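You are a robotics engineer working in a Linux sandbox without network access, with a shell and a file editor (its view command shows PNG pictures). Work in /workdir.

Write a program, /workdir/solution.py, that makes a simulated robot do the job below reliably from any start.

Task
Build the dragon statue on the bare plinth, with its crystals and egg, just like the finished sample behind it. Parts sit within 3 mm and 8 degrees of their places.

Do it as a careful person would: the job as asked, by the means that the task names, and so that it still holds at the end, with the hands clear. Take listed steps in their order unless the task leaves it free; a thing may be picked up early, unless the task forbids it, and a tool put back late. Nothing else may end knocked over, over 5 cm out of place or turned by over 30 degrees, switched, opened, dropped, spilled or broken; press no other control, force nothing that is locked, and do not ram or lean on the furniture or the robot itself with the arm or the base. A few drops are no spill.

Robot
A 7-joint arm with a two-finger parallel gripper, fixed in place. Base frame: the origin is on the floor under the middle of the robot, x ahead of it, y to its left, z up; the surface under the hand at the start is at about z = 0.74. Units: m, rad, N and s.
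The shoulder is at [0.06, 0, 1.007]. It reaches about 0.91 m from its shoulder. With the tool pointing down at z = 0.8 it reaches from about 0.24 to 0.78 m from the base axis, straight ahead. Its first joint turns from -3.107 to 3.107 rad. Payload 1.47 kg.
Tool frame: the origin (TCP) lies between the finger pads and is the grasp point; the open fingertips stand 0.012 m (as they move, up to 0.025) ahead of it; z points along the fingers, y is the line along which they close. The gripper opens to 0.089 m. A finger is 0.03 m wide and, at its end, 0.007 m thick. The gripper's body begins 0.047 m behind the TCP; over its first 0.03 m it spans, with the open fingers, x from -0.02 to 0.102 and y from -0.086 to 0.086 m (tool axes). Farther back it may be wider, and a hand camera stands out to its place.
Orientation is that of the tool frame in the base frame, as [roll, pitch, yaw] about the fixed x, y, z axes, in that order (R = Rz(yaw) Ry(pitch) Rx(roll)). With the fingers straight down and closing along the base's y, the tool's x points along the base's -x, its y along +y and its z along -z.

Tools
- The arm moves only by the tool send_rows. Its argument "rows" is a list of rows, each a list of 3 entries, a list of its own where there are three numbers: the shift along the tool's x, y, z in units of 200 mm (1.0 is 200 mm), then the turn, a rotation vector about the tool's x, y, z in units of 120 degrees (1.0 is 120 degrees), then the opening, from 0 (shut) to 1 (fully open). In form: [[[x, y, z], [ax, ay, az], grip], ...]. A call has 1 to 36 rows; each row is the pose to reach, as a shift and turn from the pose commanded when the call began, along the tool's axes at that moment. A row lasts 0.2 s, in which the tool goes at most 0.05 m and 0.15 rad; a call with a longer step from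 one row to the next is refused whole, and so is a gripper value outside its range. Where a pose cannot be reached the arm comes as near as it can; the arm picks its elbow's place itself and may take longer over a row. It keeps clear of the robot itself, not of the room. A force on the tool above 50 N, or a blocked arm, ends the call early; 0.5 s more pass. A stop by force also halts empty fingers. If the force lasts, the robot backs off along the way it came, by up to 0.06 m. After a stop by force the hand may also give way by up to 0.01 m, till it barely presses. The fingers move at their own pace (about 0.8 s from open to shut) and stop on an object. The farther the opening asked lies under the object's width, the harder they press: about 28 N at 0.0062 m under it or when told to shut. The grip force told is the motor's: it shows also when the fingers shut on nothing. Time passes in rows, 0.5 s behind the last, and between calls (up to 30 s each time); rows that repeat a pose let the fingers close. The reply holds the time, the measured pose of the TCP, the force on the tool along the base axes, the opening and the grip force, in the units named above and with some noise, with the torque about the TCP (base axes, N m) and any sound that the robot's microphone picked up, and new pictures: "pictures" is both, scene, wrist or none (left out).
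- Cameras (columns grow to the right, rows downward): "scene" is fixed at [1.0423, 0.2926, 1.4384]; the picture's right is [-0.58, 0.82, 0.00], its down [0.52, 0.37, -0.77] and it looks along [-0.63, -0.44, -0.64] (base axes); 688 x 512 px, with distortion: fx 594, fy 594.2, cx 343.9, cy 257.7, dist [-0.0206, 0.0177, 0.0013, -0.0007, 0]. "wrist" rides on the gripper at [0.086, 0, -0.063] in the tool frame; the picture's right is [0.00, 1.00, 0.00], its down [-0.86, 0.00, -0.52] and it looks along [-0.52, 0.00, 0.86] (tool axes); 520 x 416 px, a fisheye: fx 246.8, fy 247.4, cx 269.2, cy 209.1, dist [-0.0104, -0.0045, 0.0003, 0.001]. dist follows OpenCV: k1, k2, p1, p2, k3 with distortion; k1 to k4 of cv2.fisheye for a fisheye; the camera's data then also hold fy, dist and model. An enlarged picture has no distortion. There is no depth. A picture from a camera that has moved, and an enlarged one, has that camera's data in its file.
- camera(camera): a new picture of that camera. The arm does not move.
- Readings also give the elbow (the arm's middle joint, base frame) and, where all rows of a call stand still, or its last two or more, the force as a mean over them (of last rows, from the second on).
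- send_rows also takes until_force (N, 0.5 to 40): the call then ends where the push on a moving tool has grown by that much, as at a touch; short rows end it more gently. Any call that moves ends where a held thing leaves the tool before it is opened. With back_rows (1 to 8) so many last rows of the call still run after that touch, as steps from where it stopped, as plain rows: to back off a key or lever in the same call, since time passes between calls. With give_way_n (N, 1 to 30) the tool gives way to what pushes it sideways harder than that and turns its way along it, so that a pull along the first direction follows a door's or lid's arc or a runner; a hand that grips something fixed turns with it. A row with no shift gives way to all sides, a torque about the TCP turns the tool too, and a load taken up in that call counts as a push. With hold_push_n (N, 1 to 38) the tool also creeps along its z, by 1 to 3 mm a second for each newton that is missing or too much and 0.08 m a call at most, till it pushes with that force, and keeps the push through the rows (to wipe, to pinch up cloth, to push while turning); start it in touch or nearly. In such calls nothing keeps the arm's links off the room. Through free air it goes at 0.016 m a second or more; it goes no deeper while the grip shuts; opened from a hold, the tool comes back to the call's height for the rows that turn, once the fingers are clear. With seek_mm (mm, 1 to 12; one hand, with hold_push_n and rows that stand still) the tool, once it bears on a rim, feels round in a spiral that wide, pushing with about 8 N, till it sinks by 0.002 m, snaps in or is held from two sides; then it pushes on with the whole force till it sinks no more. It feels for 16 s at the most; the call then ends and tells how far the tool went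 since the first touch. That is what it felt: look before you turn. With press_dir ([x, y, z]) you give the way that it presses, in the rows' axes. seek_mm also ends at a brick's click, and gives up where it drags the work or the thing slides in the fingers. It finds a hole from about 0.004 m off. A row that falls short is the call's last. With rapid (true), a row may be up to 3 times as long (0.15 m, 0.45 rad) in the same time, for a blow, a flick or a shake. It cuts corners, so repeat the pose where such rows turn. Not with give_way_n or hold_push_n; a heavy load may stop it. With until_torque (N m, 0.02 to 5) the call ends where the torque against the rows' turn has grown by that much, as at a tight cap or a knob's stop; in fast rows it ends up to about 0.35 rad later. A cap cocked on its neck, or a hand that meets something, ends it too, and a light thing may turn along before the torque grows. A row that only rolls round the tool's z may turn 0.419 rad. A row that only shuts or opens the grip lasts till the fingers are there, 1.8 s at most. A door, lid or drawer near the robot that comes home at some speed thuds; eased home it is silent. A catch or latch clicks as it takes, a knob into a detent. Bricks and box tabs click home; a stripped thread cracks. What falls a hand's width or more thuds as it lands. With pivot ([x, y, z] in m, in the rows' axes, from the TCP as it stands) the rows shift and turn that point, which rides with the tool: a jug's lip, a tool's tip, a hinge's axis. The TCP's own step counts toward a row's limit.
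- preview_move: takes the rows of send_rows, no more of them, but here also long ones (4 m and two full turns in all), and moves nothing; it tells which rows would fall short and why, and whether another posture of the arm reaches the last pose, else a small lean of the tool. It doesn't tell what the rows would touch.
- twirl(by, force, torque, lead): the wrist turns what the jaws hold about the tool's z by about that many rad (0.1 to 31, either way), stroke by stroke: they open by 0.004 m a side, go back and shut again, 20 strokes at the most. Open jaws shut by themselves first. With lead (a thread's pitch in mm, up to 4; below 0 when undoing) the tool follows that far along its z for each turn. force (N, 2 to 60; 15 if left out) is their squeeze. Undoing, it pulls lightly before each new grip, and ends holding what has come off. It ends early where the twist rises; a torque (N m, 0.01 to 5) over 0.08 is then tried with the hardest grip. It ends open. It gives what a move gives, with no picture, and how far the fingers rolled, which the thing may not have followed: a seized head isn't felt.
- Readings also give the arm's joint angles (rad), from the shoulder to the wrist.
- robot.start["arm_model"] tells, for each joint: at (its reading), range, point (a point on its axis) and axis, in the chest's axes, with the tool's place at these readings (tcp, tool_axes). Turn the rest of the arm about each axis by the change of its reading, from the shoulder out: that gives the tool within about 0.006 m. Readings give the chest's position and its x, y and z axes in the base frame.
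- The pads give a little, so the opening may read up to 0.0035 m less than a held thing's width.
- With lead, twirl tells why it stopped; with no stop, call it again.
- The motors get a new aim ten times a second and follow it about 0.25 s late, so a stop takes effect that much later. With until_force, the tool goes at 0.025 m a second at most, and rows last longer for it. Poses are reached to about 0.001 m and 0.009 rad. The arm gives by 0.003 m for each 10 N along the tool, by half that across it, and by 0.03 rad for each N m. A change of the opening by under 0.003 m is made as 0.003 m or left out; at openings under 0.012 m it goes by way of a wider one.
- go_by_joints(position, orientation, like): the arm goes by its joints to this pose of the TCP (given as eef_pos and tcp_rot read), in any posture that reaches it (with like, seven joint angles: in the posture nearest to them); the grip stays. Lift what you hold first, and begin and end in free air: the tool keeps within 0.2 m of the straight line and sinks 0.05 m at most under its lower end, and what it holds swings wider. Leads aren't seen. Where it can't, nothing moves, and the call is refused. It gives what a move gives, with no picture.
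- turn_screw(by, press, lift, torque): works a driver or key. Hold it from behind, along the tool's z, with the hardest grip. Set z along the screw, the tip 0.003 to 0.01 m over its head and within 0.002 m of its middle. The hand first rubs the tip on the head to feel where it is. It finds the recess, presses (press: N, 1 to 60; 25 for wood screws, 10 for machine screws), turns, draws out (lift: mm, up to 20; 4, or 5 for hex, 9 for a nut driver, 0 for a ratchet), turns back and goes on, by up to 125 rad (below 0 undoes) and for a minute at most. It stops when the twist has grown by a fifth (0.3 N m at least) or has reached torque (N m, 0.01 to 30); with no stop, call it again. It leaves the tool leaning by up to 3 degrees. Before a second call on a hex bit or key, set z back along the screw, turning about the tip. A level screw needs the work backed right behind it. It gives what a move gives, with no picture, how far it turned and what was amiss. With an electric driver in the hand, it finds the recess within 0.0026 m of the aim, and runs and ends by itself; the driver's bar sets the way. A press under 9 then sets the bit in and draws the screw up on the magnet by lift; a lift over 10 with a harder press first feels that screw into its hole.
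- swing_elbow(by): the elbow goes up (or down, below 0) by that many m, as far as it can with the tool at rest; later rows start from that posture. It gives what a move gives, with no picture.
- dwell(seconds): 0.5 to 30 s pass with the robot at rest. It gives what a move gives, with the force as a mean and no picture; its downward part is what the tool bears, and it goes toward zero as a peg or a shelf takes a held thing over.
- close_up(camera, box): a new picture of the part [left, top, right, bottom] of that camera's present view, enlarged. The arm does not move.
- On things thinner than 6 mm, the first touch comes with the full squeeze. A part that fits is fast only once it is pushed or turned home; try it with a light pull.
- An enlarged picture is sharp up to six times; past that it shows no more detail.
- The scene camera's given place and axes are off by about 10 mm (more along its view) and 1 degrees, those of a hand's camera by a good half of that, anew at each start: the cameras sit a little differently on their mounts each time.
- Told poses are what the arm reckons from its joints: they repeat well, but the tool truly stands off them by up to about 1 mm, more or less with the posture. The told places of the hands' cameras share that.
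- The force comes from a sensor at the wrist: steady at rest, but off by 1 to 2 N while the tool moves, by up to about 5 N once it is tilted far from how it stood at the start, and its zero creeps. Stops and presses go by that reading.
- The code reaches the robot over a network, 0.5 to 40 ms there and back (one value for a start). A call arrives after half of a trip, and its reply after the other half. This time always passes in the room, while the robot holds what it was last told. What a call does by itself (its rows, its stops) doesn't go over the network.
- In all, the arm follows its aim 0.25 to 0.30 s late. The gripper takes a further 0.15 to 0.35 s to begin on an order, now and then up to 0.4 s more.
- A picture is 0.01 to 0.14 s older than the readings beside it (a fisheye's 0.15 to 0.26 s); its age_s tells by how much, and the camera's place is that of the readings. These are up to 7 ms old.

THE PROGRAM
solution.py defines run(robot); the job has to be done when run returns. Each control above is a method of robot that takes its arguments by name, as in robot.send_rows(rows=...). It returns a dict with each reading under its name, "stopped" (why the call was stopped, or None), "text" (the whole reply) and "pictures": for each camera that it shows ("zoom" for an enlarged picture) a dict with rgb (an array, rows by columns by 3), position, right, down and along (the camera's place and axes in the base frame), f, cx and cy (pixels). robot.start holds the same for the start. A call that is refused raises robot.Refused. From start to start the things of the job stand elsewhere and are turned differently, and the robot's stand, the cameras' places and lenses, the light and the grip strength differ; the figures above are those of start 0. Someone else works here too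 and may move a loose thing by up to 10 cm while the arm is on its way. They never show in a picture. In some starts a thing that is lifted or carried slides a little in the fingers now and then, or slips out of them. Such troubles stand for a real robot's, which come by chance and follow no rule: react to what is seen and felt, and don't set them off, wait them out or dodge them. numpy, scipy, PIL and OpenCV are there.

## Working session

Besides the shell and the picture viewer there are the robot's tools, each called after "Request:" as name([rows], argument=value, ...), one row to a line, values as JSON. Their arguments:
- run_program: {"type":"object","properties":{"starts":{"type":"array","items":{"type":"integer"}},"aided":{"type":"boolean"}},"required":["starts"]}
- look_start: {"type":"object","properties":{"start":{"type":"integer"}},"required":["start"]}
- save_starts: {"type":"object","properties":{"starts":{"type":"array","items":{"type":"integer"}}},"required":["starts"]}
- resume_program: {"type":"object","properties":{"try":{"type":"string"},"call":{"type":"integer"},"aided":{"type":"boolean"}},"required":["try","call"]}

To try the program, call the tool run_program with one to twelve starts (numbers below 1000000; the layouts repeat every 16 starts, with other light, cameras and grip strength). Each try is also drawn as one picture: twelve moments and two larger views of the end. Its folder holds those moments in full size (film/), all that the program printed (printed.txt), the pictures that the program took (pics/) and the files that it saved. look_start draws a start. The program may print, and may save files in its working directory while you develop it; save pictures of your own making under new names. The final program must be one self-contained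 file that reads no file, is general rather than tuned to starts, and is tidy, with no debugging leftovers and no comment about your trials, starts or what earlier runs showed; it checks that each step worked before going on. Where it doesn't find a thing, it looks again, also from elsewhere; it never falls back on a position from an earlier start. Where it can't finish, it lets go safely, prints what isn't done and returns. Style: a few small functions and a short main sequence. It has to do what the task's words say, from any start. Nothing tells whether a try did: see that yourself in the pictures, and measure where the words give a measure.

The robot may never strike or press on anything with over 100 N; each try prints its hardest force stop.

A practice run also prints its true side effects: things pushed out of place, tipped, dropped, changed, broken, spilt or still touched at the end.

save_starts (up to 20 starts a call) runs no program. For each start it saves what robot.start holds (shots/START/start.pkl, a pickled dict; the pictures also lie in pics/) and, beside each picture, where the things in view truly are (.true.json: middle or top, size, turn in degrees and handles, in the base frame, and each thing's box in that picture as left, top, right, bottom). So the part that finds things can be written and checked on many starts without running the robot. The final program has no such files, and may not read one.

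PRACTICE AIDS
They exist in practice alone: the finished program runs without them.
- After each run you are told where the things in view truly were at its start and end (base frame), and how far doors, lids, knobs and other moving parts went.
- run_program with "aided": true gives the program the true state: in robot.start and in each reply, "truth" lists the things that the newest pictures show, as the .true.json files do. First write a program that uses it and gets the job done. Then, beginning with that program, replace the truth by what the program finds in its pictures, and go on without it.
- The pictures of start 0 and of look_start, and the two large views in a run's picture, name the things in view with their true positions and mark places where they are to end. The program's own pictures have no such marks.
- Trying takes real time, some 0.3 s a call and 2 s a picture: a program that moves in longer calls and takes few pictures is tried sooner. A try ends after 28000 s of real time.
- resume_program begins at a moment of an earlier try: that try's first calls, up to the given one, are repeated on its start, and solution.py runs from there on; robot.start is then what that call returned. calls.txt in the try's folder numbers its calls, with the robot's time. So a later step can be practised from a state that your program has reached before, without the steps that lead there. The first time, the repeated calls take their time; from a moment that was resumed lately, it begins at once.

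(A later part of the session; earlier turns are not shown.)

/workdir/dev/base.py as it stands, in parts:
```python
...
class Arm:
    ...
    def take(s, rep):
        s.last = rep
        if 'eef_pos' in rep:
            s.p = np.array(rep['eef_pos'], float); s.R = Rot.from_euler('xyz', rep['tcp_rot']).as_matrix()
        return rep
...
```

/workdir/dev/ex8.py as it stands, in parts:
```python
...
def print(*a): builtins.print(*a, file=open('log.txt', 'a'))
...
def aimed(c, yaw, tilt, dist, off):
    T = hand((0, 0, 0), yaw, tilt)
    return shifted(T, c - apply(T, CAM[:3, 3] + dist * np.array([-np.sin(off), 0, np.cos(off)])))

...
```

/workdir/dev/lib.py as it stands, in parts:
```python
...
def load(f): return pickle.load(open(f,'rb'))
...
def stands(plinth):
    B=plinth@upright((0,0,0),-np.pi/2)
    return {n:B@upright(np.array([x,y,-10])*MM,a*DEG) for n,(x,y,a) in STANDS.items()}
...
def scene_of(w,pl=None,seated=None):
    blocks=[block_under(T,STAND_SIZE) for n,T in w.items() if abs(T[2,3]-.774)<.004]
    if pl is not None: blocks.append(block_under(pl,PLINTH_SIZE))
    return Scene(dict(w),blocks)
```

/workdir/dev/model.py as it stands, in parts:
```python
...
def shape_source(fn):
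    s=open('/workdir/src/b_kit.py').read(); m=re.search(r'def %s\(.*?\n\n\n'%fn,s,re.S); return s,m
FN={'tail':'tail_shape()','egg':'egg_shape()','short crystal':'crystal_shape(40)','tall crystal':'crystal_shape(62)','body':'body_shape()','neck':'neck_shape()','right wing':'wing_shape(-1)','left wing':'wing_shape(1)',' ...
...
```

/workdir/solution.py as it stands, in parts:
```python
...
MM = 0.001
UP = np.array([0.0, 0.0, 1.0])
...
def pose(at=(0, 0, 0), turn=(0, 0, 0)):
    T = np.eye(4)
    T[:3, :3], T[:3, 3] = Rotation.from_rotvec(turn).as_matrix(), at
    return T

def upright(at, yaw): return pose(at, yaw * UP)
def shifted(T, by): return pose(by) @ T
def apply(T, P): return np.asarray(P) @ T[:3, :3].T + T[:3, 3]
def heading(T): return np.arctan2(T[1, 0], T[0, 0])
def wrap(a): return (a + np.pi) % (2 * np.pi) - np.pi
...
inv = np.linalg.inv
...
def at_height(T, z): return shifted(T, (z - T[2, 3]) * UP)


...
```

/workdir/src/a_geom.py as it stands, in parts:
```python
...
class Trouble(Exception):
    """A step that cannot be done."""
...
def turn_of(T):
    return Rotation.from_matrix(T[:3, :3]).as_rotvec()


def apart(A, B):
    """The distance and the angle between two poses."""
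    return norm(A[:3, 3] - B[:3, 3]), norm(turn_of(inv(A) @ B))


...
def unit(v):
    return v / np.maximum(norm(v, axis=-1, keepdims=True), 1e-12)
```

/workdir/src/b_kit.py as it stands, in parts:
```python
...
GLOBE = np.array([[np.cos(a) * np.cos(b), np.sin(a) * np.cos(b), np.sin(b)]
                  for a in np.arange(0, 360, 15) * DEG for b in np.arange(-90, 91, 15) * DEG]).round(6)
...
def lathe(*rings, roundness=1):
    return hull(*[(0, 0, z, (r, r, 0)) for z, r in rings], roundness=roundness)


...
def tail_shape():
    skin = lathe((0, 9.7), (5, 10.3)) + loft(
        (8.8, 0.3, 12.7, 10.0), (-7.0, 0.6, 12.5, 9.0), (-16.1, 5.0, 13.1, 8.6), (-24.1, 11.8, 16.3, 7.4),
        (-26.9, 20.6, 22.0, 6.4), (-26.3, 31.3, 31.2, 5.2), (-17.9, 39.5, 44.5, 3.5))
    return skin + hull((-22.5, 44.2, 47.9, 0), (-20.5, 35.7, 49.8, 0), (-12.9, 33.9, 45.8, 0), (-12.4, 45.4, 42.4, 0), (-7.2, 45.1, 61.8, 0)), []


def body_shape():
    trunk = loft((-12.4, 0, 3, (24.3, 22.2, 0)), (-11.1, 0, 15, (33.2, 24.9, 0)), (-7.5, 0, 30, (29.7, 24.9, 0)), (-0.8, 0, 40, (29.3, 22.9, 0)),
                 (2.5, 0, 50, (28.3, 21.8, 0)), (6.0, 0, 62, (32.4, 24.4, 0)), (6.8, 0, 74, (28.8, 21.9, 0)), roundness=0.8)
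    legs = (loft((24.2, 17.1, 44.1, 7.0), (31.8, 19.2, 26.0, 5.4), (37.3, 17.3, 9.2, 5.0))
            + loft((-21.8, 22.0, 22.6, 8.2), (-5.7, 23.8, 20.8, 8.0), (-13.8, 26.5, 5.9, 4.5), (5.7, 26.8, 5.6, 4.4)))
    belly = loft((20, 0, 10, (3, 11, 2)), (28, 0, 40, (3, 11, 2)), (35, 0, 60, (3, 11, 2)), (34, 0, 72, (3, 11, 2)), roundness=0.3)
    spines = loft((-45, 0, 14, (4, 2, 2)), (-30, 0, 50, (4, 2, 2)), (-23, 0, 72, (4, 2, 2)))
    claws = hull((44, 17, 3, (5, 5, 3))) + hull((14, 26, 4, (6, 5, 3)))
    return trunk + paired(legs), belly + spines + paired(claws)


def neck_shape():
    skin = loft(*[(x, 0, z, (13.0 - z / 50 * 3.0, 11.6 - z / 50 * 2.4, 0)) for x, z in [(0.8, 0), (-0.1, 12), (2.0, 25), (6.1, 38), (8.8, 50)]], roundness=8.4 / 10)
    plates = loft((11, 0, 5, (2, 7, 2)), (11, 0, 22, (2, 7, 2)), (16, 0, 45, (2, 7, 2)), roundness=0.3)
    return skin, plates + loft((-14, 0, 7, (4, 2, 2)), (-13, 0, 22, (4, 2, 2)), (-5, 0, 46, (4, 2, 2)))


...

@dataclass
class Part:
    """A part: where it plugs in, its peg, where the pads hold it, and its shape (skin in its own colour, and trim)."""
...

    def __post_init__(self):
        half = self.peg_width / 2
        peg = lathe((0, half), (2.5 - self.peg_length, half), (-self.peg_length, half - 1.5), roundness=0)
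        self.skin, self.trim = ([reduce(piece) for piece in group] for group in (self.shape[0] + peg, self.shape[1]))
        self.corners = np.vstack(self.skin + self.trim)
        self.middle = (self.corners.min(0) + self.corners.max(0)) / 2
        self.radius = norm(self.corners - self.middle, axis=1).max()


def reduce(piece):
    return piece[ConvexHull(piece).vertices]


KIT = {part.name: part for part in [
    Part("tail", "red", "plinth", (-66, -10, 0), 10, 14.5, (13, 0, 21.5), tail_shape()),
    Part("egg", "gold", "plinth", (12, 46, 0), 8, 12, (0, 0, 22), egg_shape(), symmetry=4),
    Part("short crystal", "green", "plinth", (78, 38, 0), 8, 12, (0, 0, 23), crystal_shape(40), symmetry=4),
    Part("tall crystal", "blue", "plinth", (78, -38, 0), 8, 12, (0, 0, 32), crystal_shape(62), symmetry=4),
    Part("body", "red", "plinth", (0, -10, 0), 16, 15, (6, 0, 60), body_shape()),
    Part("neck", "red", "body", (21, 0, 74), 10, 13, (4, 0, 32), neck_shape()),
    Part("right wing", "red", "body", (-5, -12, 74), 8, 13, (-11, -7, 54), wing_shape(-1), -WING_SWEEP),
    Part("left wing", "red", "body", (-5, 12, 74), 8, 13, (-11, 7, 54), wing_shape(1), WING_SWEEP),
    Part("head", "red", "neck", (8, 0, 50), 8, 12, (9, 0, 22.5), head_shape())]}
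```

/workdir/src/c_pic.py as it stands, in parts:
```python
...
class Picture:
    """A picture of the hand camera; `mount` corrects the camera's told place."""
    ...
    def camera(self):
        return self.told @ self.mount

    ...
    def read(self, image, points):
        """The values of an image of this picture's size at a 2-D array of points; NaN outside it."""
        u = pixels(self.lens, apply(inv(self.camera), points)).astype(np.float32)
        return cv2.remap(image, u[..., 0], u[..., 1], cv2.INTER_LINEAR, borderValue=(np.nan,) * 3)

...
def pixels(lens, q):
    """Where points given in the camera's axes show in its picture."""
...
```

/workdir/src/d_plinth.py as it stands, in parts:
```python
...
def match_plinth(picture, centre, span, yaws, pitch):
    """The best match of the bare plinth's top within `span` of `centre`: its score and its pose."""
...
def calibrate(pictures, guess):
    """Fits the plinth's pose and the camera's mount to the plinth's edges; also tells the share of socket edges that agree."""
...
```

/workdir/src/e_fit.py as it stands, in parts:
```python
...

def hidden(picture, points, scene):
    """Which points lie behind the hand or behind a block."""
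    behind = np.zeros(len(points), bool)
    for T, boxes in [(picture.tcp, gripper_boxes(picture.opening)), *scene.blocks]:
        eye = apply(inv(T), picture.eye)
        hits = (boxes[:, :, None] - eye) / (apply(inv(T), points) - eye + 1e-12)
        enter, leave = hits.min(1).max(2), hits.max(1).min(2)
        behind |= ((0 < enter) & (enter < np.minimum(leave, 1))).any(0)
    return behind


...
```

View /workdir/v/a.png

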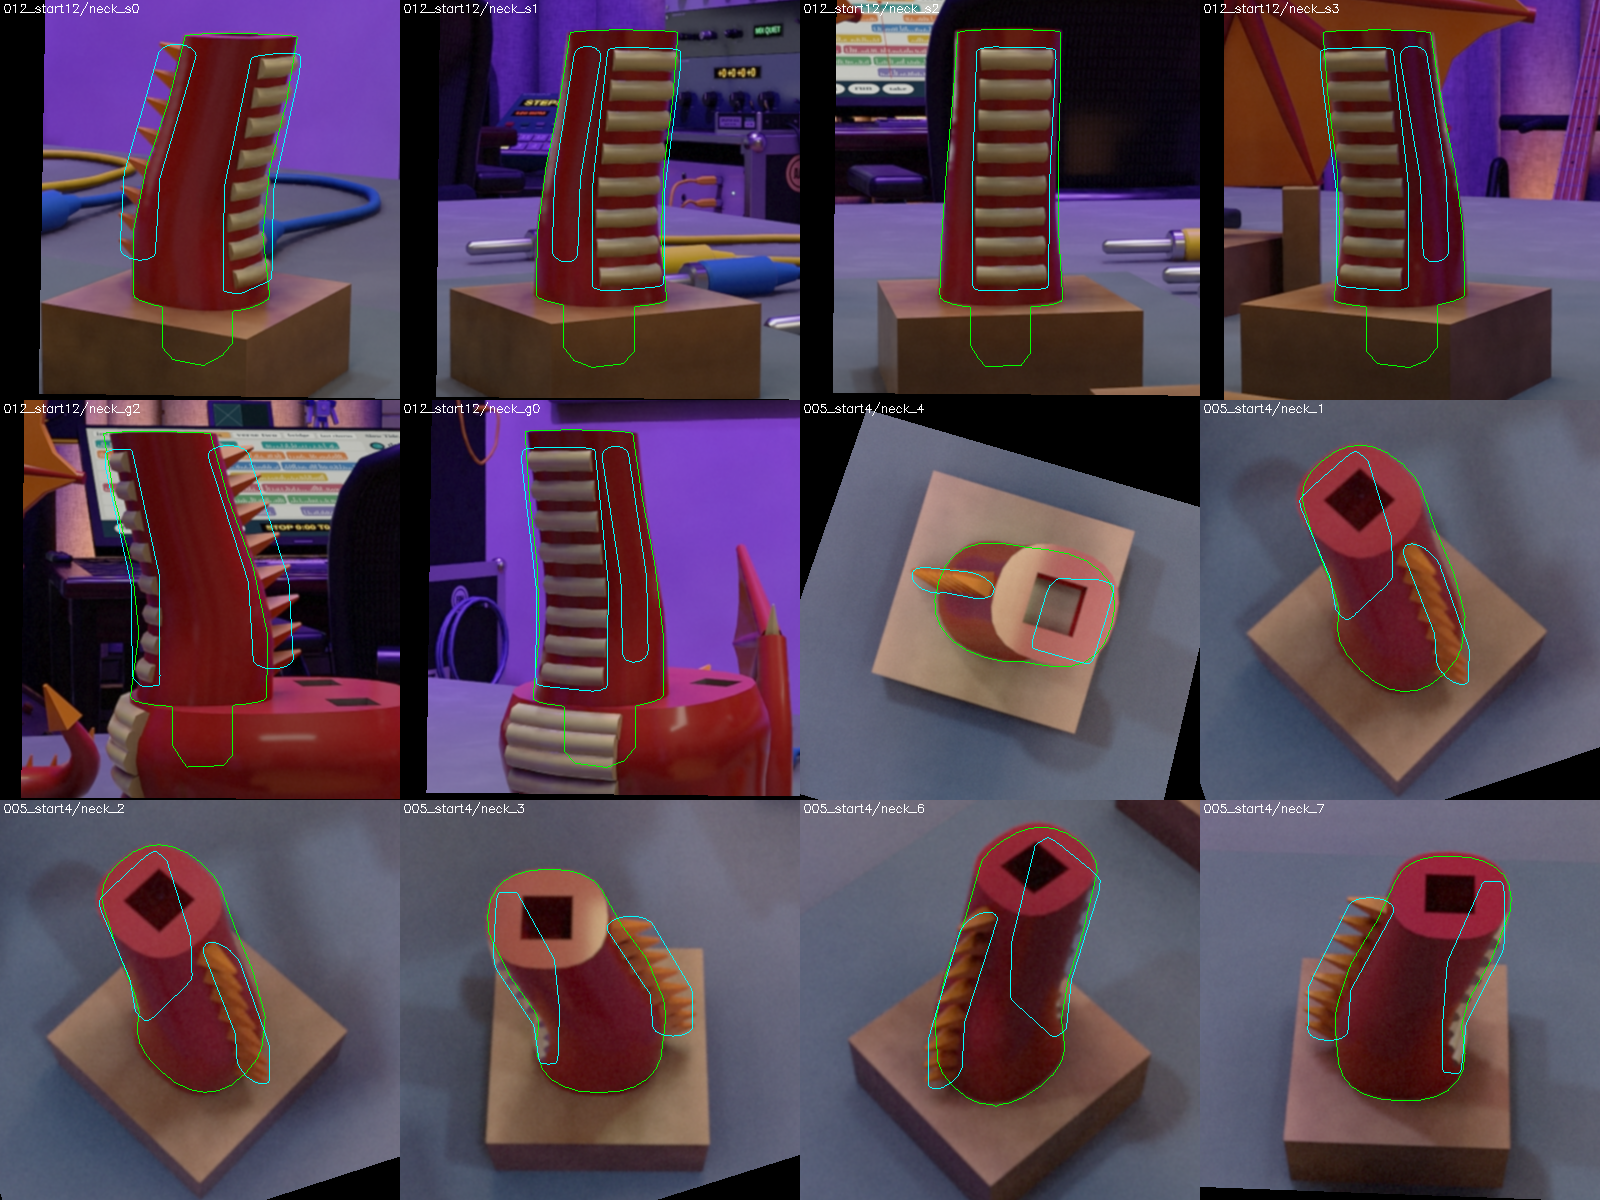

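```bash
cd /workdir; sed -n 1,42p runs/011_start12/log.txt | cut -c1-190; grep -h "hover" runs/011*/log.txt | grep -v truth | awk '{$1="";$2="";print}' | cut -c1-22 | sed 's/[][]/ /g' | awk '{x+=$2*$2;y+=$3*$3;z+=($4-40)^2;n++} END{print sqrt(x/n),sqrt(y/n),sqrt(z/n),n}'; grep -h resync runs/011*/log.txt | head -5 | cut -c1-300; python3 - <<'E'
import pickle
s=pickle.load(open('/workdir/shots/0/start.pkl','rb'))
print(s.keys()); print([ (j['range']) for j in s['arm_model']['joints']] if 'joints' in s['arm_model'] else s['arm_model'])
print({k:(v if k!='rgb' else v.shape) for k,v in s['pictures']['wrist'].items()})
E
```

```text
[ 689.2 -190.3  783.2]
tail plan 9.6 [180.   0.  69.] [22.3 26.  17.3]
  down     t=8.9 d [-0.3 -0.2  0.1] F [0.4 0.1 0.1] T [-2.  6.  0.] open 34.0 gf 0  
  shut     t=11.3 d [-0.3 -0.2  0.1] F [0.2 0.2 0. ] T [-2.  3.  0.] open 20.0 gf 20  
    truth shut in tool [22.4 16.   7.8] [0.583, -0.37, 0.793] yaw -88.0 tilt 0
  out      t=12.5 d [-0.3  0.1 20.4] F [0.2 0.2 0. ] T [-2.  4. -1.] open 20.0 gf 20  
  lift     t=14.0 d [ -0.3   0.5 147.2] F [-0.1 -0.2  0.1] T [3. 0. 0.] open 20.0 gf 20  
    truth lift in tool [23.2 15.9  6.9] [0.583, -0.37, 0.941] yaw -88.0 tilt 0
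  over     t=15.3 d [  0.3   0.2 137. ] F [ 0.1  0.  -0.3] T [-1.  3.  0.] open 20.0 gf 20  
  hover    t=16.6 d [-0.2  0.1 39.7] F [ 0.1  0.3 -0.3] T [-3.  3.  0.] open 20.0 gf 20  
    truth hover in tool [22.7 16.   7.5] [0.683, -0.266, 0.843] yaw -88.0 tilt 0
  probe0   t=22.9 d [ 0.1  0.1 -0.1] F [0.2 0.3 0.6] T [-4.  8.  0.] open 20.0 gf 20 stopped in row 23: the force on the tool changed by as much as was asked; the commanded pose now lies on 
  push     t=24.1 d [ 0.3  0.1 -0.2] F [-0.8  0.7  3. ] T [-4.  9.  0.] open 20.0 gf 20  
  open     t=25.6 d [ 0.2 -0.1 -1.7] F [-0.5  0.2  0.9] T [-5.  5.  1.] open 26.6 gf 0  
  away     t=28.0 d [ -0.7  -0.  135.7] F [0.3 0.1 0.4] T [-2.  5. -1.] open 26.3 gf 0  
egg plan 9.4 [  0.   0. 107.] [95.4 30.4 20. ]
  down     t=35.7 d [-0.2 -0.3 -0.5] F [0.3 0.2 0.1] T [-4.  5.  0.] open 39.6 gf 0  
  shut     t=38.1 d [-0.1 -0.3 -0.4] F [0.3 0.2 0.2] T [-2.  5.  0.] open 25.5 gf 20  
    truth shut in tool [ 0.6 -0.1 15.8] [0.579, 0.105, 0.785] yaw -90.0 tilt 3
  out      t=39.3 d [ 0.2  0.4 20.4] F [0.3 0.5 0. ] T [-8.  5.  0.] open 25.5 gf 20  
  lift     t=40.9 d [ -0.4   0.  144.9] F [ 0.3  0.3 -0.1] T [-5.  7.  0.] open 25.5 gf 20  
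    truth lift in tool [ 0.3  0.2 15.1] [0.579, 0.105, 0.931] yaw -90.0 tilt 3
  over     t=43.0 d [  0.2   2.  134.3] F [ 0.1  0.5 -0.3] T [-8.  2.  0.] open 25.5 gf 20  
  hover    t=45.0 d [-0.3 -0.2 40.4] F [ 0.5  0.1 -0.1] T [-1.  8.  0.] open 25.5 gf 20  
    truth hover in tool [ 0.5  0.1 15.6] [0.643, -0.178, 0.836] yaw -90.0 tilt 3
  probe0   t=50.9 d [-0.1 -0.3 -0.6] F [-1.4  0.5  3.6] T [-1. 14.  1.] open 25.5 gf 20  
  push     t=52.1 d [ 0.  -0.4 -0.7] F [-1.9  1.   5.6] T [-4. 17.  1.] open 25.5 gf 19  
  open     t=53.7 d [-0.2 -0.3 -0.7] F [0.3 0.2 0.3] T [-3.  5.  0.] open 33.3 gf 0  
  away     t=56.0 d [  0.    0.1 134.3] F [ 0.2  0.1 -0.6] T [-3.  3.  1.] open 33.3 gf 0  
short crystal plan 9.9 [270.   0.  11.] [79.7 10.7 17.5]
  down     t=63.1 d [-0.2  0.   0.6] F [0.3 0.3 0.3] T [-3.  4.  1.] open 33.3 gf 0  
  shut     t=65.3 d [-0.2  0.   0.6] F [0.3 0.2 0.2] T [-4.  4.  0.] open 18.5 gf 20  
    truth shut in tool [ 1.  -0.3 14.8] [0.68, 0.1, 0.788] yaw -90.0 tilt 0
  out      t=66.5 d [ 0.  -0.6 20.3] F [ 0.1  0.2 -0.4] T [-2.  4. -1.] open 18.5 gf 20  
  lift     t=67.9 d [ -0.7   0.  144. ] F [ 0.7  0.1 -0.4] T [-1. 10.  0.] open 18.5 gf 20  
    truth lift in tool [ 1.5 -0.3 15.2] [0.68, 0.1, 0.931] yaw -90.0 tilt 0
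  over     t=69.9 d [  0.1   1.  134.8] F [ 0.3  0.2 -0.1] T [-4.  6.  0.] open 18.5 gf 20  
  hover    t=71.8 d [-0.2 -0.1 41.7] F [0.3 0.3 0.1] T [-4.  5.  0.] open 18.5 gf 20  
    truth hover in tool [ 1.  -0.4 14.9] [0.652, -0.112, 0.839] yaw -90.0 tilt 0
  probe0   t=78.0 d [ 0.1 -0.1  0.7] F [0.4 0.  1. ] T [0. 9. 0.] open 18.5 gf 20 stopped in row 21: the force on the tool changed by as much as was asked; the commanded pose now lies on the
  push     t=79.2 d [ 0.2 -0.1  0.5] F [-1.1  0.4  3.7] T [-1. 13.  0.] open 18.5 gf 20  
  open     t=81.6 d [-0.1 -0.1 -0.4] F [0.5 0.2 0.3] T [-2.  8.  1.] open 26.3 gf 0  
0.339489 0.353482 0.549472 99
   resync [-0.6  0.   4. ] t: 105.4
   resync [ 0.7 -0.6  4.1] t: 124.3
   resync [-1.1  0.4 -3.9] t: 128.3
   resync [ 0.3 -0.5  4. ] t: 214.4
   resync [-0.5  0.3 -4.8] t: 217.9
dict_keys(['stopped', 'text', 't', 'eef_pos', 'tcp_rot', 'ft_force', 'ft_torque', 'opening', 'gripper_force', 'joint angles', 'elbow', 'chest position', 'chest axes', 'pictures', 'arm_model'])
{'at': [-0.71489, -0.23335, 0.13963, 2.06996, 0.03403, 1.30324, 2.55411], 'range': [[-3.05433, 3.05433], [-2.02458, 2.05949], [-3.05433, 3.05433], [-0.05236, 3.15905], [-3.05433, 3.05433], [-1.65806, 3.10669], [-3.05433, 3.05433]], 'point': [[0.06, 0.0, 0.0], [0.06, 0.0, 0.0], [0.0088, 0.0444, 0.2851], [0.0518, 0.0168, 0.2971], [0.3451, -0.1756, 0.2812], [0.3451, -0.1756, 0.2812], [0.4084, -0.2177, 0.1842]], 'axis': [[0.0, 0.0, 1.0], [0.6556, 0.7551, 0.0], [-0.1747, 0.1516, 0.9729], [0.547, 0.8365, -0.0322], [0.8024, -0.5349, -0.2646], [0.5548, 0.832, 0.0006], [0.0002, 0.0006, -1.0]], 'slides': [False, False, False, False, False, False, False], 'tcp': [0.4084, -0.2176, 0.0344], 'tool_axes': [[-1.0, 0.0006, -0.0002], [0.0006, 1.0, 0.0006], [0.0002, 0.0006, -1.0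]]}
{'position': array([ 0.3214, -0.2175,  1.1042]), 'right': array([1.e-03, 1.e+00, 3.e-04]), 'down': array([ 0.8562, -0.0011,  0.5167]), 'along': array([ 5.167e-01, -3.000e-04, -8.562e-01]), 'f': 246.8, 'cx': 269.2, 'cy': 209.1, 'fy': 247.4, 'dist': array([-0.0104, -0.0045,  0.0003,  0.001 ]), 'model': 'fisheye', 'age_s': 0.165, 'rgb': (416, 520, 3)}
```

```bash
cd /workdir; grep -h "stopped in row" runs/01[01]*/log.txt | sed 's/.*stopped in row [0-9]*//' | cut -c1-330 | sed 's/[0-9.]\+/N/g' | sort | uniq -c | sort -rn | head; cat runs/011_start12/printed.txt | head -20 | cut -c1-300; cat dev/t11.py
```

```text
    381 : the force on the tool changed by as much as was asked; the commanded pose now lies on the row's line, as far along as the tool got 
      1 : the held thing left the tool; the commanded pose is now the measured one 
      1 : the held thing left the tool; the commanded pose is now the measured one
from lib import *
sets={}
for run,pat,P in [('012_start12','plinth_*',(.69,-.19)),('012_start14','plinth_*',(.69,-.14)),('005_start4','pl_*',(.54,-.14))]:
    pics=[pic(f) for f in sorted(glob.glob(f'runs/{run}/{pat}.pkl'))]; t=time.time()
    pl,m,q=calibrate(pics,upright((P[0]+.006,P[1]-.005,.784),92*DEG)); print(run,len(pics),pl[:3,3]*1000,heading(pl)/DEG,m[:3,3]*1000,turn_of(m)/DEG,q,time.time()-t)
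    sets[run]=(pl,m)
for s in (0,2,5,9,12,15):
    p=pic(f'runs/008_start{s}/plinth.pkl'); P=load(f'runs/008_start{s}/P.pkl'); P[:2]=np.round(P[:2],2); pl=upright(P,90*DEG)
    edges = [square_edges(0, 0, *PLINTH_TOP, 21)] + [square_edges(x, y, size, size, 3) for x, y, size in plinth_sockets()]
    points, tangents = (np.vstack(g) for g in zip(*edges))
    sc,T=match_plinth(p,P,.04,np.arange(86,95)*DEG,MM); x=np.zeros(6)
    for reach in (4*MM,2*MM,1*MM):
        rays,ok=find_edges(p,apply(T,points),tangents@T[:3,:3].T,reach)
        for sc_ in (10*MM,reach/5): x=least_squares(lambda x:np.r_[soften(misses(inv(pl)@p.told@pose(x[:3],x[3:]),rays,points,tangents)[ok],sc_),x/[.02,.02,.02,.03,.03,.03]],x,x_scale=.01).x
        p.mount=pose(x[:3],x[3:]); T=pl
    print(s,sc,x[:3]*1000,x[3:]/DEG,np.median(abs(misses(inv(pl)@p.camera,rays,points,tangents)))*1000); sets[f'008_start{s}']=(pl,p.mount)
pickle.dump(sets,open('dev/sets.pkl','wb'))
```

```bash
cd /workdir; python3 - <<'E'
s=open('src/b_kit.py').read()
s=s.replace("roundness=8.4 / 10","roundness=0.8")
a=s.index('    def __post_init__'); b=s.index('KIT = {')
s=s[:a]+'''    def __post_init__(self):
        half = self.peg_width / 2
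        peg = lathe((0, half), (2.5 - self.peg_length, half), (-self.peg_length, half - 1.5), roundness=0)
        self.skin, self.trim = ([piece[ConvexHull(piece).vertices] for piece in group] for group in (self.shape[0] + peg, self.shape[1]))
        self.corners = np.vstack(self.skin + self.trim)
        self.middle = (self.corners.min(0) + self.corners.max(0)) / 2
        self.radius = norm(self.corners - self.middle, axis=1).max()
        self.inside, self.surface = sample_solid(self.skin + self.trim)
        self.centre_of_mass = self.inside.mean(0)


def lattice(low, high, pitch):
    return np.stack(np.meshgrid(*[np.arange(a, b + 1e-9, pitch) for a, b in zip(low, high)], indexing="ij"), axis=-1)


def sample_solid(pieces, pitch=2.5 * MM):
    """Points inside a union of convex pieces, and points on its surface."""
    corners = np.vstack(pieces)
    grid = lattice(corners.min(0) - pitch / 2, corners.max(0) + pitch, pitch).reshape(-1, 3)
    height, normal = np.ones(len(grid)), np.zeros_like(grid)
    for piece in pieces:
        faces = ConvexHull(piece).equations
        near = np.flatnonzero(((grid > piece.min(0) - pitch) & (grid < piece.max(0) + pitch)).all(1))
        above = grid[near] @ faces[:, :3].T + faces[:, 3]
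        closer = above.max(1) < height[near]
        height[near[closer]], normal[near[closer]] = above.max(1)[closer], faces[above.argmax(1)[closer], :3]
    return grid[height < 0], (grid - height[:, None] * normal)[abs(height) < pitch / 2]


'''+s[b:]
s=s.replace('''Part("tail", "red", "plinth", (-66, -10, 0), 10, 14.5, (13, 0, 21.5), tail_shape()),''','''Part("tail", "red", "plinth", (-66, -10, 0), 10, 14.5, (11, 0, 21.5), tail_shape(), -3 * DEG),''')
open('src/b_kit.py','w').write(s)

s=open('src/e_fit.py').read()
a=s.index('@dataclass\nclass Scene'); b=s.index('def hidden')
s=s[:a]+s[b:]
open('src/e_fit.py','w').write(s)
E
cat > src/bb_scene.py <<'E'
# ---------------------------------------------------------------- the hand and what is in its way

SHOULDER = np.array([0.06, 0.0, 1.007])
REACH, WRIST_BEHIND, WRIST_ASIDE = 0.637, 0.247, 0.076
MAX_OPENING, MAX_ROLL, MAX_LEAN = 0.089, 2.7, 56 * DEG


def hand(at, yaw, tilt=0.0):
    """A pose of the tool, pointing down but for a tilt about the line along which it closes."""
    return upright(at, yaw) @ pose(turn=(0, -tilt, 0)) @ pose(turn=(np.pi, 0, 0))


def lean_of(T):
    """The turn that takes straight down to the tool's direction."""
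    return unit(np.cross(-UP, T[:3, 2])) * np.arccos(np.clip(-T[2, 2], -1, 1))


def yaw_of(T):
    return heading(pose(turn=-lean_of(T)) @ T)


def bearing(T):
    return np.arctan2(T[1, 3], T[0, 3] - SHOULDER[0])


def roll_of(T):
    """About the angle of the arm's last joint."""
    return wrap(bearing(T) - yaw_of(T))


def wrist_of(T):
    behind = T[:3, 3] - WRIST_BEHIND * T[:3, 2]
    return behind + WRIST_ASIDE * unit(np.cross(np.cross(T[:3, 2], SHOULDER - behind), T[:3, 2]))


def spare_reach(T):
    return REACH - norm(wrist_of(T) - SHOULDER)


def within_reach(T):
    """The pose, leaned outward if the arm is too short for it."""
    T, outward = T.copy(), pose(turn=0.005 * np.array([np.sin(bearing(T)), -np.cos(bearing(T)), 0]))
    for _ in range(200):
        if spare_reach(T) >= 0:
            break
        T[:3, :3] = outward[:3, :3] @ T[:3, :3]
    return T


def gripper_boxes(opening):
    """The hand as boxes (lower and upper corner) in the tool frame; those on the side of +y come first."""
    w = opening / 2 / MM
    half = np.array([[-15, w, 15, 15, w + 9, 25], [-15, w, -15, 15, w + 16, 15], [-16, w, -22, 16, w + 20, -15],
                     [-18, w, -32, 18, w + 28, -22], [-19, 12, -62, 19, min(w + 54, 88), -32], [-20, 0, -75, 20, 54, -47],
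                     [-40, 0, -200, 40, 54, -65], [66, -24, -100, 104, 24, -47], [20, 0, -120, 70, 24, -65],
                     [-80, 0, -200, 0, 40, -100]]).reshape(-1, 2, 3) * MM
    return np.vstack([half, np.sort(half * [1, -1, 1], axis=1)])


def box_corners(boxes):
    return boxes[:, lattice((0, 0, 0), (1, 1, 1), 1).reshape(-1, 3).astype(int), [0, 1, 2]]


def hand_clearance(T, opening, points):
    """The distance from the hand to the nearest of the points, up to 3 cm."""
    boxes = gripper_boxes(opening)[:10]
    local = apply(inv(T), points)
    local[:, 1] = abs(local[:, 1])
    local = local[((local > boxes.min((0, 1)) - 0.03) & (local < boxes.max((0, 1)) + 0.03)).all(1)]
    gaps = np.maximum(boxes[:, :1] - local, local - boxes[:, 1:])
    return (norm(np.maximum(gaps, 0), axis=2) + np.minimum(gaps.max(2), 0)).min(initial=0.03)


def block_under(T, size):
    return T, np.array([[[-0.5, -0.5, -1], [0.5, 0.5, 0]]]) * size * MM


@dataclass
class Scene:
    """The board's height, the parts' poses by name, the fixed blocks as (pose, box), and points on other things."""
    floor: float
    poses: dict
    blocks: list
    clutter: np.ndarray

    def without(self, name):
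        return Scene(self.floor, {other: T for other, T in self.poses.items() if other != name}, self.blocks, self.clutter)

    @cached_property
    def points(self):
        tops = [apply(T, lattice(box[0, 0] * [1, 1, 0], box[0, 1], 4 * MM).reshape(-1, 3)) for T, box in self.blocks]
        return np.vstack([self.clutter, *tops, *(apply(T, KIT[name].surface) for name, T in self.poses.items())])

    @cached_property
    def tree(self):
        return cKDTree(self.points)

    def clearance(self, T, opening, load=None):
        """How near the hand and the wrist come to anything, and the points that the hand carries, up to 3 cm."""
        lowest = apply(T, box_corners(gripper_boxes(opening)))[..., 2].min()
        gaps = [lowest - self.floor, self.tree.query(wrist_of(T))[0] - 0.06, hand_clearance(T, opening, self.points)]
        if load is not None:
            gaps.append(self.tree.query(apply(T, load), distance_upper_bound=0.03)[0].min())
        return min(gaps)


E
cat > src/f_arm.py <<'E'
# ---------------------------------------------------------------- the arm

CAMERA_AT, CAMERA_PITCH = np.array([0.086, 0, -0.063]), 0.544


def glide(start, goal, step, turn_step):
    """Poses from start to goal, turning the way round that the last joint can take."""
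    spin = bearing(goal) - bearing(start) - roll_of(goal) + roll_of(start)
    shift, lean = goal[:3, 3] - start[:3, 3], lean_of(goal) - lean_of(start)
    count = int(np.ceil(max(norm(shift) / step, np.hypot(spin, norm(lean)) / turn_step, 1)))
    return [within_reach(pose(start[:3, 3] + k * shift, lean_of(start) + k * lean) @ hand((0, 0, 0), yaw_of(start) + k * spin))
            for k in np.arange(1, count + 1) / count]


class Arm:
    """Moves the robot by poses in the base frame; `aim` is the pose last commanded."""

    def __init__(self, robot):
        self.robot, self.width, self.mount = robot, MAX_OPENING, np.eye(4)
        self.note(robot.start)
        self.aim = self.tcp
        wrist = robot.start["pictures"]["wrist"]
        self.lens, self.seat = wrist, inv(self.tcp) @ Picture(wrist, self.tcp, self.opening, self.mount).told

    def note(self, reply):
        self.tcp = pose(reply["eef_pos"], Rotation.from_euler("xyz", reply["tcp_rot"]).as_rotvec())
        self.force, self.opening = np.array(reply["ft_force"]), reply["opening"]
        return reply["stopped"]

    def send(self, path, **options):
        steps = [inv(self.aim) @ T for T in path]
        rows = [[(T[:3, 3] / 0.2).tolist(), (turn_of(T) / (120 * DEG)).tolist(), self.width / MAX_OPENING] for T in steps]
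        stop = self.note(self.robot.send_rows(rows=rows, **options))
        way, self.aim = unit(path[-1][:3, 3] - self.aim[:3, 3]), path[-1]
        if stop:
            self.aim = shifted(self.aim, way * (way @ (self.tcp - self.aim)[:3, 3]))
        off, turned = apart(self.aim, self.tcp)
        if off > 8 * MM or turned > 3 * DEG or (stop and "until_force" not in options):
            self.aim = self.tcp
            return stop or "the arm fell short"
        return stop

    def follow(self, path, **options):
        """Goes through the poses; returns why it stopped on the way, if it did."""
        for k in range(0, len(path), 36):
            if stop := self.send(path[k:k + 36], **options):
                return stop
        return None

    def move(self, goal, step=0.035, **options):
        return self.follow(glide(self.aim, goal, step, 0.1), **options)

    def jump(self, goal):
        goal = within_reach(goal)
        like = [bearing(goal), 0.2, 0.0, 1.7, 0.0, 1.24, np.clip(roll_of(goal), -3, 3)]
        stop = self.note(self.robot.go_by_joints(position=goal[:3, 3].tolist(), like=np.array(like).tolist(),
                                                 orientation=Rotation.from_matrix(goal[:3, :3]).as_euler("xyz").tolist()))
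        self.aim = self.tcp if stop else goal
        return stop

    def travel(self, goal, scene, load=None):
        """Goes up, across and down to the goal, no higher than is needed to clear the scene."""
        opening = max(self.width, self.opening)
        ceiling = scene.points[:, 2].max() + 0.13 + (0 if load is None else norm(load, axis=1).max())
        if max(norm(lean_of(self.aim)), norm(lean_of(goal))) > 32 * DEG and apart(self.aim, goal)[1] > 15 * DEG:
            return (self.move(at_height(self.aim, max(ceiling, self.aim[2, 3]))) or self.jump(at_height(goal, ceiling)) or self.move(goal))
        step, turn_step = (0.04, 0.12) if load is None else (0.03, 0.08)
        for level in np.r_[np.arange(min(self.aim[2, 3], goal[2, 3]), ceiling, 0.015), ceiling]:
            start, end = (at_height(T, max(level, T[2, 3])) for T in (self.aim, goal))
            across = glide(start, end, step, turn_step)
            if all(scene.clearance(T, opening, load) > 0.018 for T in across[:-1]):
                break
        return self.follow(glide(self.aim, start, step, turn_step) + across + glide(end, goal, step, turn_step))

    def grip(self, width):
        self.width = float(np.clip(width, 0, MAX_OPENING))
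        self.send([self.aim])

    def rest(self):
        self.note(self.robot.dwell(seconds=0.5))

    def photograph(self, centre=None, radius=None):
        """A picture of the hand camera at rest: the whole view, or enlarged round a ball."""
        self.rest()
        box = None
        if centre is not None:
            local = apply(inv(self.tcp @ self.seat @ self.mount), centre)
            u = pixels(self.lens, local + radius * GLOBE)
            box = np.clip([u.min(0), u.max(0)], 0, self.lens["rgb"].shape[1::-1]).astype(int)
        if box is None or np.ptp(box, axis=0).min() < 30 or np.ptp(box, axis=0).max() > 330:
            data = self.robot.camera(camera="wrist")["pictures"]["wrist"]
        else:
            data = self.robot.close_up(camera="wrist", box=box.ravel().tolist())["pictures"]["zoom"]
        return Picture(data, self.tcp, self.opening, self.mount)


def viewpoints(target, scene, distance, count, worth=lambda T: 1):
    """Poses of the tool from which the hand camera sees the target from well-spread directions."""
    options = []
    for yaw in np.arange(0, 360, 30) * DEG:
        for tilt, pitch in np.radians([(0, 25), (15, 15), (-15, 30), (25, 5), (25, -15)]):
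            turned = hand((0, 0, 0), yaw, tilt)
            sight = apply(turned, [-np.sin(pitch), 0, np.cos(pitch)])
            for extra in (0, 0.04, 0.08):
                T = shifted(turned, target - (distance + extra) * sight - apply(turned, CAMERA_AT))
                if spare_reach(T) > 0 and abs(roll_of(T)) < MAX_ROLL and scene.clearance(T, MAX_OPENING) > 0.025:
                    options.append((T, sight))
                    break
    if len(options) < count:
        raise Trouble("there is no place to look from")
    poses, sights = map(np.array, zip(*options))
    values, spread, chosen = np.array([worth(T) for T in poses]), 1 + sights[:, 2] / 2, []
    for _ in range(count):
        chosen.append(np.argmax(values * spread))
        spread = norm(sights[:, None] - sights[chosen], axis=2).min(1)
    return list(poses[chosen])


def tour(arm, scene, poses, centre=None, radius=None):
    """Takes a picture from each of the poses, the nearest first."""
    pictures, arm.width = [], MAX_OPENING
    while poses:
        T = poses.pop(np.argmin([abs(roll_of(T) - roll_of(arm.aim)) + 3 * apart(T, arm.aim)[0] for T in poses]))
        if not arm.travel(T, scene):
            pictures.append(arm.photograph(centre, radius))
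    return pictures


E
cat > dev/build.py <<'E'
"""build.py [extra dev files...]  -> solution.py"""
import sys,glob
s=''.join(open(f).read() for f in sorted(glob.glob('/workdir/src/*.py'))).rstrip()+'\n'
for f in sys.argv[1:]: s+='\n\n'+open(f).read()
open('/workdir/solution.py','w').write(s); compile(s,'solution.py','exec'); print(len(s.split('\n')),'lines')
E
python3 - <<'E'
s=open('/workdir/dev/lib.py').read()
s=s.replace("return Scene(dict(w),blocks)","return Scene(.756,dict(w),blocks,np.zeros((0,3)))")
open('/workdir/dev/lib.py','w').write(s)
E
cat > dev/t15.py <<'E'
t0=__import__('time').time()
from lib import *
print('load',time.time()-t0)
for n,p in KIT.items(): print(n,len(p.inside),len(p.surface),p.centre_of_mass/MM)
for P in ((.54,-.09),(.69,-.19)):
    pl=upright((*P,.784),90*DEG); sc=scene_of(stands(pl),pl)
    for tgt,d,c in [(pl[:3,3],.29,5)]+[(apply(T,KIT[n].middle),.22,3) for n,T in sc.poses.items() if n in('left wing','right wing','egg')]:
        t=time.time(); V=viewpoints(tgt,sc,d,c); S=[unit(apply(T,CAMERA_AT)-tgt) for T in V]
        print(P,tgt,'%.2fs'%(time.time()-t),[(round(np.arctan2(s[1],s[0])/DEG),round(np.arccos(s[2])/DEG),round(T[2,3],2)) for s,T in zip(S,V)])
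E
python3 dev/t15.py
```

```text
load 0.7895762920379639
tail 1190 958 [-8.6   8.32 15.08]
egg 812 452 [ 0.    0.   13.39]
short crystal 652 513 [-0.3 -0.3 15. ]
tall crystal 1107 745 [-0.22 -0.22 27.33]
body 12815 5787 [-0.67 -0.04 35.95]
neck 1412 1042 [ 2.1   0.03 21.  ]
right wing 1981 2188 [-28.01 -17.49  49.42]
left wing 1911 2226 [-27.67  17.31  49.14]
head 1001 741 [ 5.05 -0.06 13.64]
(0.54, -0.09) [ 0.54 -0.09  0.78] 0.04s [(0, 45, np.float64(0.95)), (150, 45, np.float64(0.98)), (-90, 45, np.float64(0.95)), (-90, 0, np.float64(0.99)), (90, 45, np.float64(0.95))]
(0.54, -0.09) [0.61 0.13 0.82] 0.04s [(60, 45, np.float64(0.94)), (-120, 45, np.float64(0.94)), (-30, 45, np.float64(0.94))]
(0.54, -0.09) [ 0.61 -0.3   0.82] 0.03s [(60, 45, np.float64(0.94)), (-120, 45, np.float64(0.94)), (150, 40, np.float64(0.89))]
(0.54, -0.09) [0.43 0.2  0.78] 0.05s [(0, 45, np.float64(0.9)), (180, 45, np.float64(0.9)), (-90, 45, np.float64(0.9))]
(0.69, -0.19) [ 0.69 -0.19  0.78] 0.03s [(90, 45, np.float64(0.95)), (-120, 45, np.float64(0.95)), (0, 0, np.float64(0.99)), (180, 40, np.float64(0.91)), (120, 25, np.float64(0.98))]
(0.69, -0.19) [0.76 0.03 0.82] 0.02s [(120, 45, np.float64(0.94)), (-120, 45, np.float64(0.94)), (90, 0, np.float64(0.96))]
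(0.69, -0.19) [ 0.76 -0.4   0.82] 0.02s [(120, 45, np.float64(0.96)), (-150, 40, np.float64(0.89)), (0, 0, np.float64(0.96))]
(0.69, -0.19) [0.58 0.1  0.78] 0.04s [(0, 45, np.float64(0.9)), (150, 45, np.float64(0.9)), (-90, 45, np.float64(0.9))]
```

```bash
cd /workdir; python3 - <<'E'
s=open('src/f_arm.py').read()
s=s.replace('''def viewpoints(target''','''def aimed(target, distance, yaw, tilt, pitch):
    """The pose of the tool in which the hand camera sees the target `pitch` off the fingers' direction."""
    turned = hand((0, 0, 0), yaw, tilt)
    return shifted(turned, target - apply(turned, CAMERA_AT + distance * np.array([-np.sin(pitch), 0, np.cos(pitch)])))


def viewpoints(target''')
s=s.replace('''            turned = hand((0, 0, 0), yaw, tilt)
            sight = apply(turned, [-np.sin(pitch), 0, np.cos(pitch)])
            for extra in (0, 0.04, 0.08):
                T = shifted(turned, target - (distance + extra) * sight - apply(turned, CAMERA_AT))
''','''            for extra in (0, 0.04, 0.08):
                T = aimed(target, distance + extra, yaw, tilt, pitch)
''').replace("options.append((T, sight))","options.append((T, unit(target - apply(T, CAMERA_AT))))")
s=s.replace("CAMERA_AT, CAMERA_PITCH = np.array([0.086, 0, -0.063]), 0.544","CAMERA_AT = np.array([0.086, 0, -0.063])")
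open('src/f_arm.py','w').write(s)
E
cat > src/g_find.py <<'E'
# ---------------------------------------------------------------- finding the plinth and the parts

TABLE, BOARD_THICKNESS, STATUE_HEIGHT = 0.74, 0.016, 0.21
SKY = Scene(TABLE + STATUE_HEIGHT, {}, [], np.array([[0.5, 0, TABLE + STATUE_HEIGHT]]))


def find_plinth(arm):
    """Looks over the table till the bare plinth is found; returns its pose and calibrates the hand camera on it."""
    for x, y in [(0.58, -0.1), (0.56, 0.2), (0.5, -0.4), (0.42, 0.0)]:
        centre = np.array([x, y, TABLE + BOARD_THICKNESS + PLINTH_SIZE[2] * MM])
        for overview in tour(arm, SKY, [aimed(centre, 0.4, np.arctan2(y, x), 15 * DEG, 15 * DEG)]):
            score, guess = match_plinth(overview, centre, 0.24, np.arange(0, 360, 5) * DEG, 3 * MM)
            if score < 0.3:
                continue
            pictures = tour(arm, SKY, viewpoints(guess[:3, 3], SKY, 0.3, 6), guess[:3, 3], 0.135)
            yaws = heading(guess) + np.r_[-6:7:2, 174:187:2] * DEG
            _, guess = max((match_plinth(picture, guess[:3, 3], 0.03, yaws, 1.5 * MM) for picture in pictures), key=lambda match: match[0])
            plinth, mount, share = calibrate(pictures, guess)
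            if share > 0.6:
                arm.mount = mount
                return plinth
    raise Trouble("the bare plinth was not found")


E
cat > dev/hooks.py <<'E'
import pickle, builtins, time, traceback
np.set_printoptions(precision=1, suppress=True, linewidth=200)
STATE = {'n': 0, 'reply': None, 'truth': {}}
def log(*a): builtins.print('%6.1f' % (STATE['reply']['t'] if STATE['reply'] else 0), *a, file=open('log.txt', 'a'))
def tname(n): return {'left wing': 'left dragon wing', 'right wing': 'right dragon wing'}.get(n, n if 'crystal' in n else 'dragon ' + n)
class Spy:
    def __init__(self, robot): self._r = robot
    def __getattr__(self, k):
        v = getattr(self._r, k)
        if k in ('start', 'Refused'): return v
        def call(**kw):
            r = v(**kw); STATE['reply'] = r; STATE['calls'] = STATE.get('calls', 0) + 1
            for t in r.get('truth') or []: STATE['truth'][t['name']] = dict(t, t=r['t'])
            if r.get('sound'): log('      SOUND', r['sound'])
            if r['stopped'] and 'as much as was asked' not in r['stopped']: log('      STOP', k, r['stopped'][:150])
            return r
        return call
_photo = Arm.photograph
def photograph(self, centre=None, radius=None):
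    p = _photo(self, centre, radius); STATE['n'] += 1; p.n = STATE['n']
    d = dict(p.lens, tcp=p.tcp, opening=p.opening, mount=p.mount, truth=STATE['reply'].get('truth'))
    d['rgb'] = cv2.imencode('.png', d['rgb'])[1]
    pickle.dump(d, open('p%03d.pkl' % STATE['n'], 'wb'))
    return p
Arm.photograph = photograph
def spy_on(name, show):
    f = globals()[name]
    def g(*a, **k):
        t = time.process_time(); r = f(*a, **k); s = show(r, *a, **k)
        if s: log(name, s, '(%.1fs)' % (time.process_time() - t))
        return r
    globals()[name] = g
spy_on('calibrate', lambda r, *a: f'{r[0][:3,3]/MM} {heading(r[0])/DEG:.2f} mount {r[1][:3,3]/MM} {turn_of(r[1])/DEG} share {r[2]:.2f}')
spy_on('match_plinth', lambda r, p, c, span, *a: span > .1 and f'{r[0]:.2f} {r[1][:3,3]/MM} {heading(r[1])/DEG:.1f}')
E
cat > dev/ex9.py <<'E'
def run(robot):
    arm = Arm(Spy(robot))
    plinth = find_plinth(arm)
    pickle.dump((plinth, arm.mount), open('cal.pkl', 'wb'))
    log('first survey picture', STATE['n'] + 1)
    for side in (1, -1):
        tour(arm, SKY, viewpoints(apply(plinth, [0.22 * side, 0.02, 0]), SKY, 0.3, 5))
    tour(arm, SKY, viewpoints(apply(plinth, [0.12, -0.22, 0]), SKY, 0.3, 2))
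    log('done')
E
python3 dev/build.py dev/hooks.py dev/ex9.py
```

```text
743 lines
```

Request:
run_program(starts=[32], aided=true)

```text
start 32: the program crashed; ended at 8 s after 3 calls; force stops 0; side effects: none; picture: runs/013_start32/film.png
truly, at the start (base frame, m): dragon body middle [0.535, 0.062, 0.803], turned -90.0 degrees; dragon tail middle [0.533, -0.319, 0.793], turned -90.0 degrees; tall crystal middle [0.53, -0.43, 0.799], turned -90.0 degrees; short crystal middle [0.63, 0.15, 0.788], turned -90.0 degrees; dragon egg middle [0.53, 0.155, 0.785], turned -90.0 degrees; right dragon wing middle [0.711, -0.346, 0.817], turned -90.0 degrees; left dragon wing middle [0.714, 0.084, 0.817], turned -90.0 degrees; dragon neck middle [0.628, -0.41, 0.792], turned 0.0 degrees; dragon head middle [0.62, 0.045, 0.79], turned -90.0 degrees; bare dragon plinth middle [0.64, -0.14, 0.77], turned -90.0 degrees; figurine board middle [0.62, -0.14, 0.764], turned -90.0 degrees
truly, at the end (base frame, m): dragon body middle [0.535, 0.062, 0.803], turned -90.0 degrees; dragon tail middle [0.533, -0.319, 0.793], turned -90.0 degrees; tall crystal middle [0.53, -0.43, 0.799], turned -90.0 degrees; short crystal middle [0.63, 0.15, 0.788], turned -90.0 degrees; dragon egg middle [0.53, 0.155, 0.785], turned -90.0 degrees; right dragon wing middle [0.711, -0.346, 0.817], turned -90.0 degrees; left dragon wing middle [0.714, 0.084, 0.817], turned -90.0 degrees; dragon neck middle [0.628, -0.41, 0.792], turned 0.0 degrees; dragon head middle [0.62, 0.045, 0.79], turned -90.0 degrees; bare dragon plinth middle [0.64, -0.14, 0.77], turned -90.0 degrees; figurine board middle [0.62, -0.14, 0.764], turned -90.0 degrees
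Traceback (most recent call last):
  File "solution.py", line 736, in run
    plinth = find_plinth(arm)
  File "solution.py", line 684, in find_plinth
    for overview in tour(arm, SKY, [aimed(centre, 0.4, np.arctan2(y, x), 15 * DEG, 15 * DEG)]):
                    ~~~~^^^^^^^^^^^^^^^^^^^^^^^^^^^^^^^^^^^^^^^^^^^^^^^^^^^^^^^^^^^^^^^^^^^^^^
  File "solution.py", line 670, in tour
    pictures.append(arm.photograph(centre, radius))
                    ~~~~~~~~~~~~~~^^^^^^^^^^^^^^^^
  File "solution.py", line 717, in photograph
    p = _photo(self, centre, radius); STATE['n'] += 1; p.n = STATE['n']
  File "solution.py", line 632, in photograph
    data = self.robot.camera(camera="wrist")["pictures"]["wrist"]
           ~~~~~~~~~~~~~~~~~^^^^^^^^^^^^^^^^
  File "solution.py", line 710, in call
    for t in r.get('truth') or []: STATE['truth'][t['name']] = dict(t, t=r['t'])
                                                                         ~^^^^^
KeyError: 't'
```

```bash
cd /workdir; python3 - <<'E'
s=open('dev/hooks.py').read()
s=s.replace("(STATE['reply']['t'] if STATE['reply'] else 0)","STATE.get('t', 0)").replace("STATE['reply'] = r; STATE['calls']","STATE['reply'] = r; STATE['t'] = r.get('t', STATE.get('t', 0)); STATE['calls']").replace("dict(t, t=r['t'])","dict(t, t=STATE['t'])").replace("if r['stopped'] and","if r.get('stopped') and")
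open('dev/hooks.py','w').write(s)
E
python3 dev/build.py dev/hooks.py dev/ex9.py
```

```text
743 lines
```

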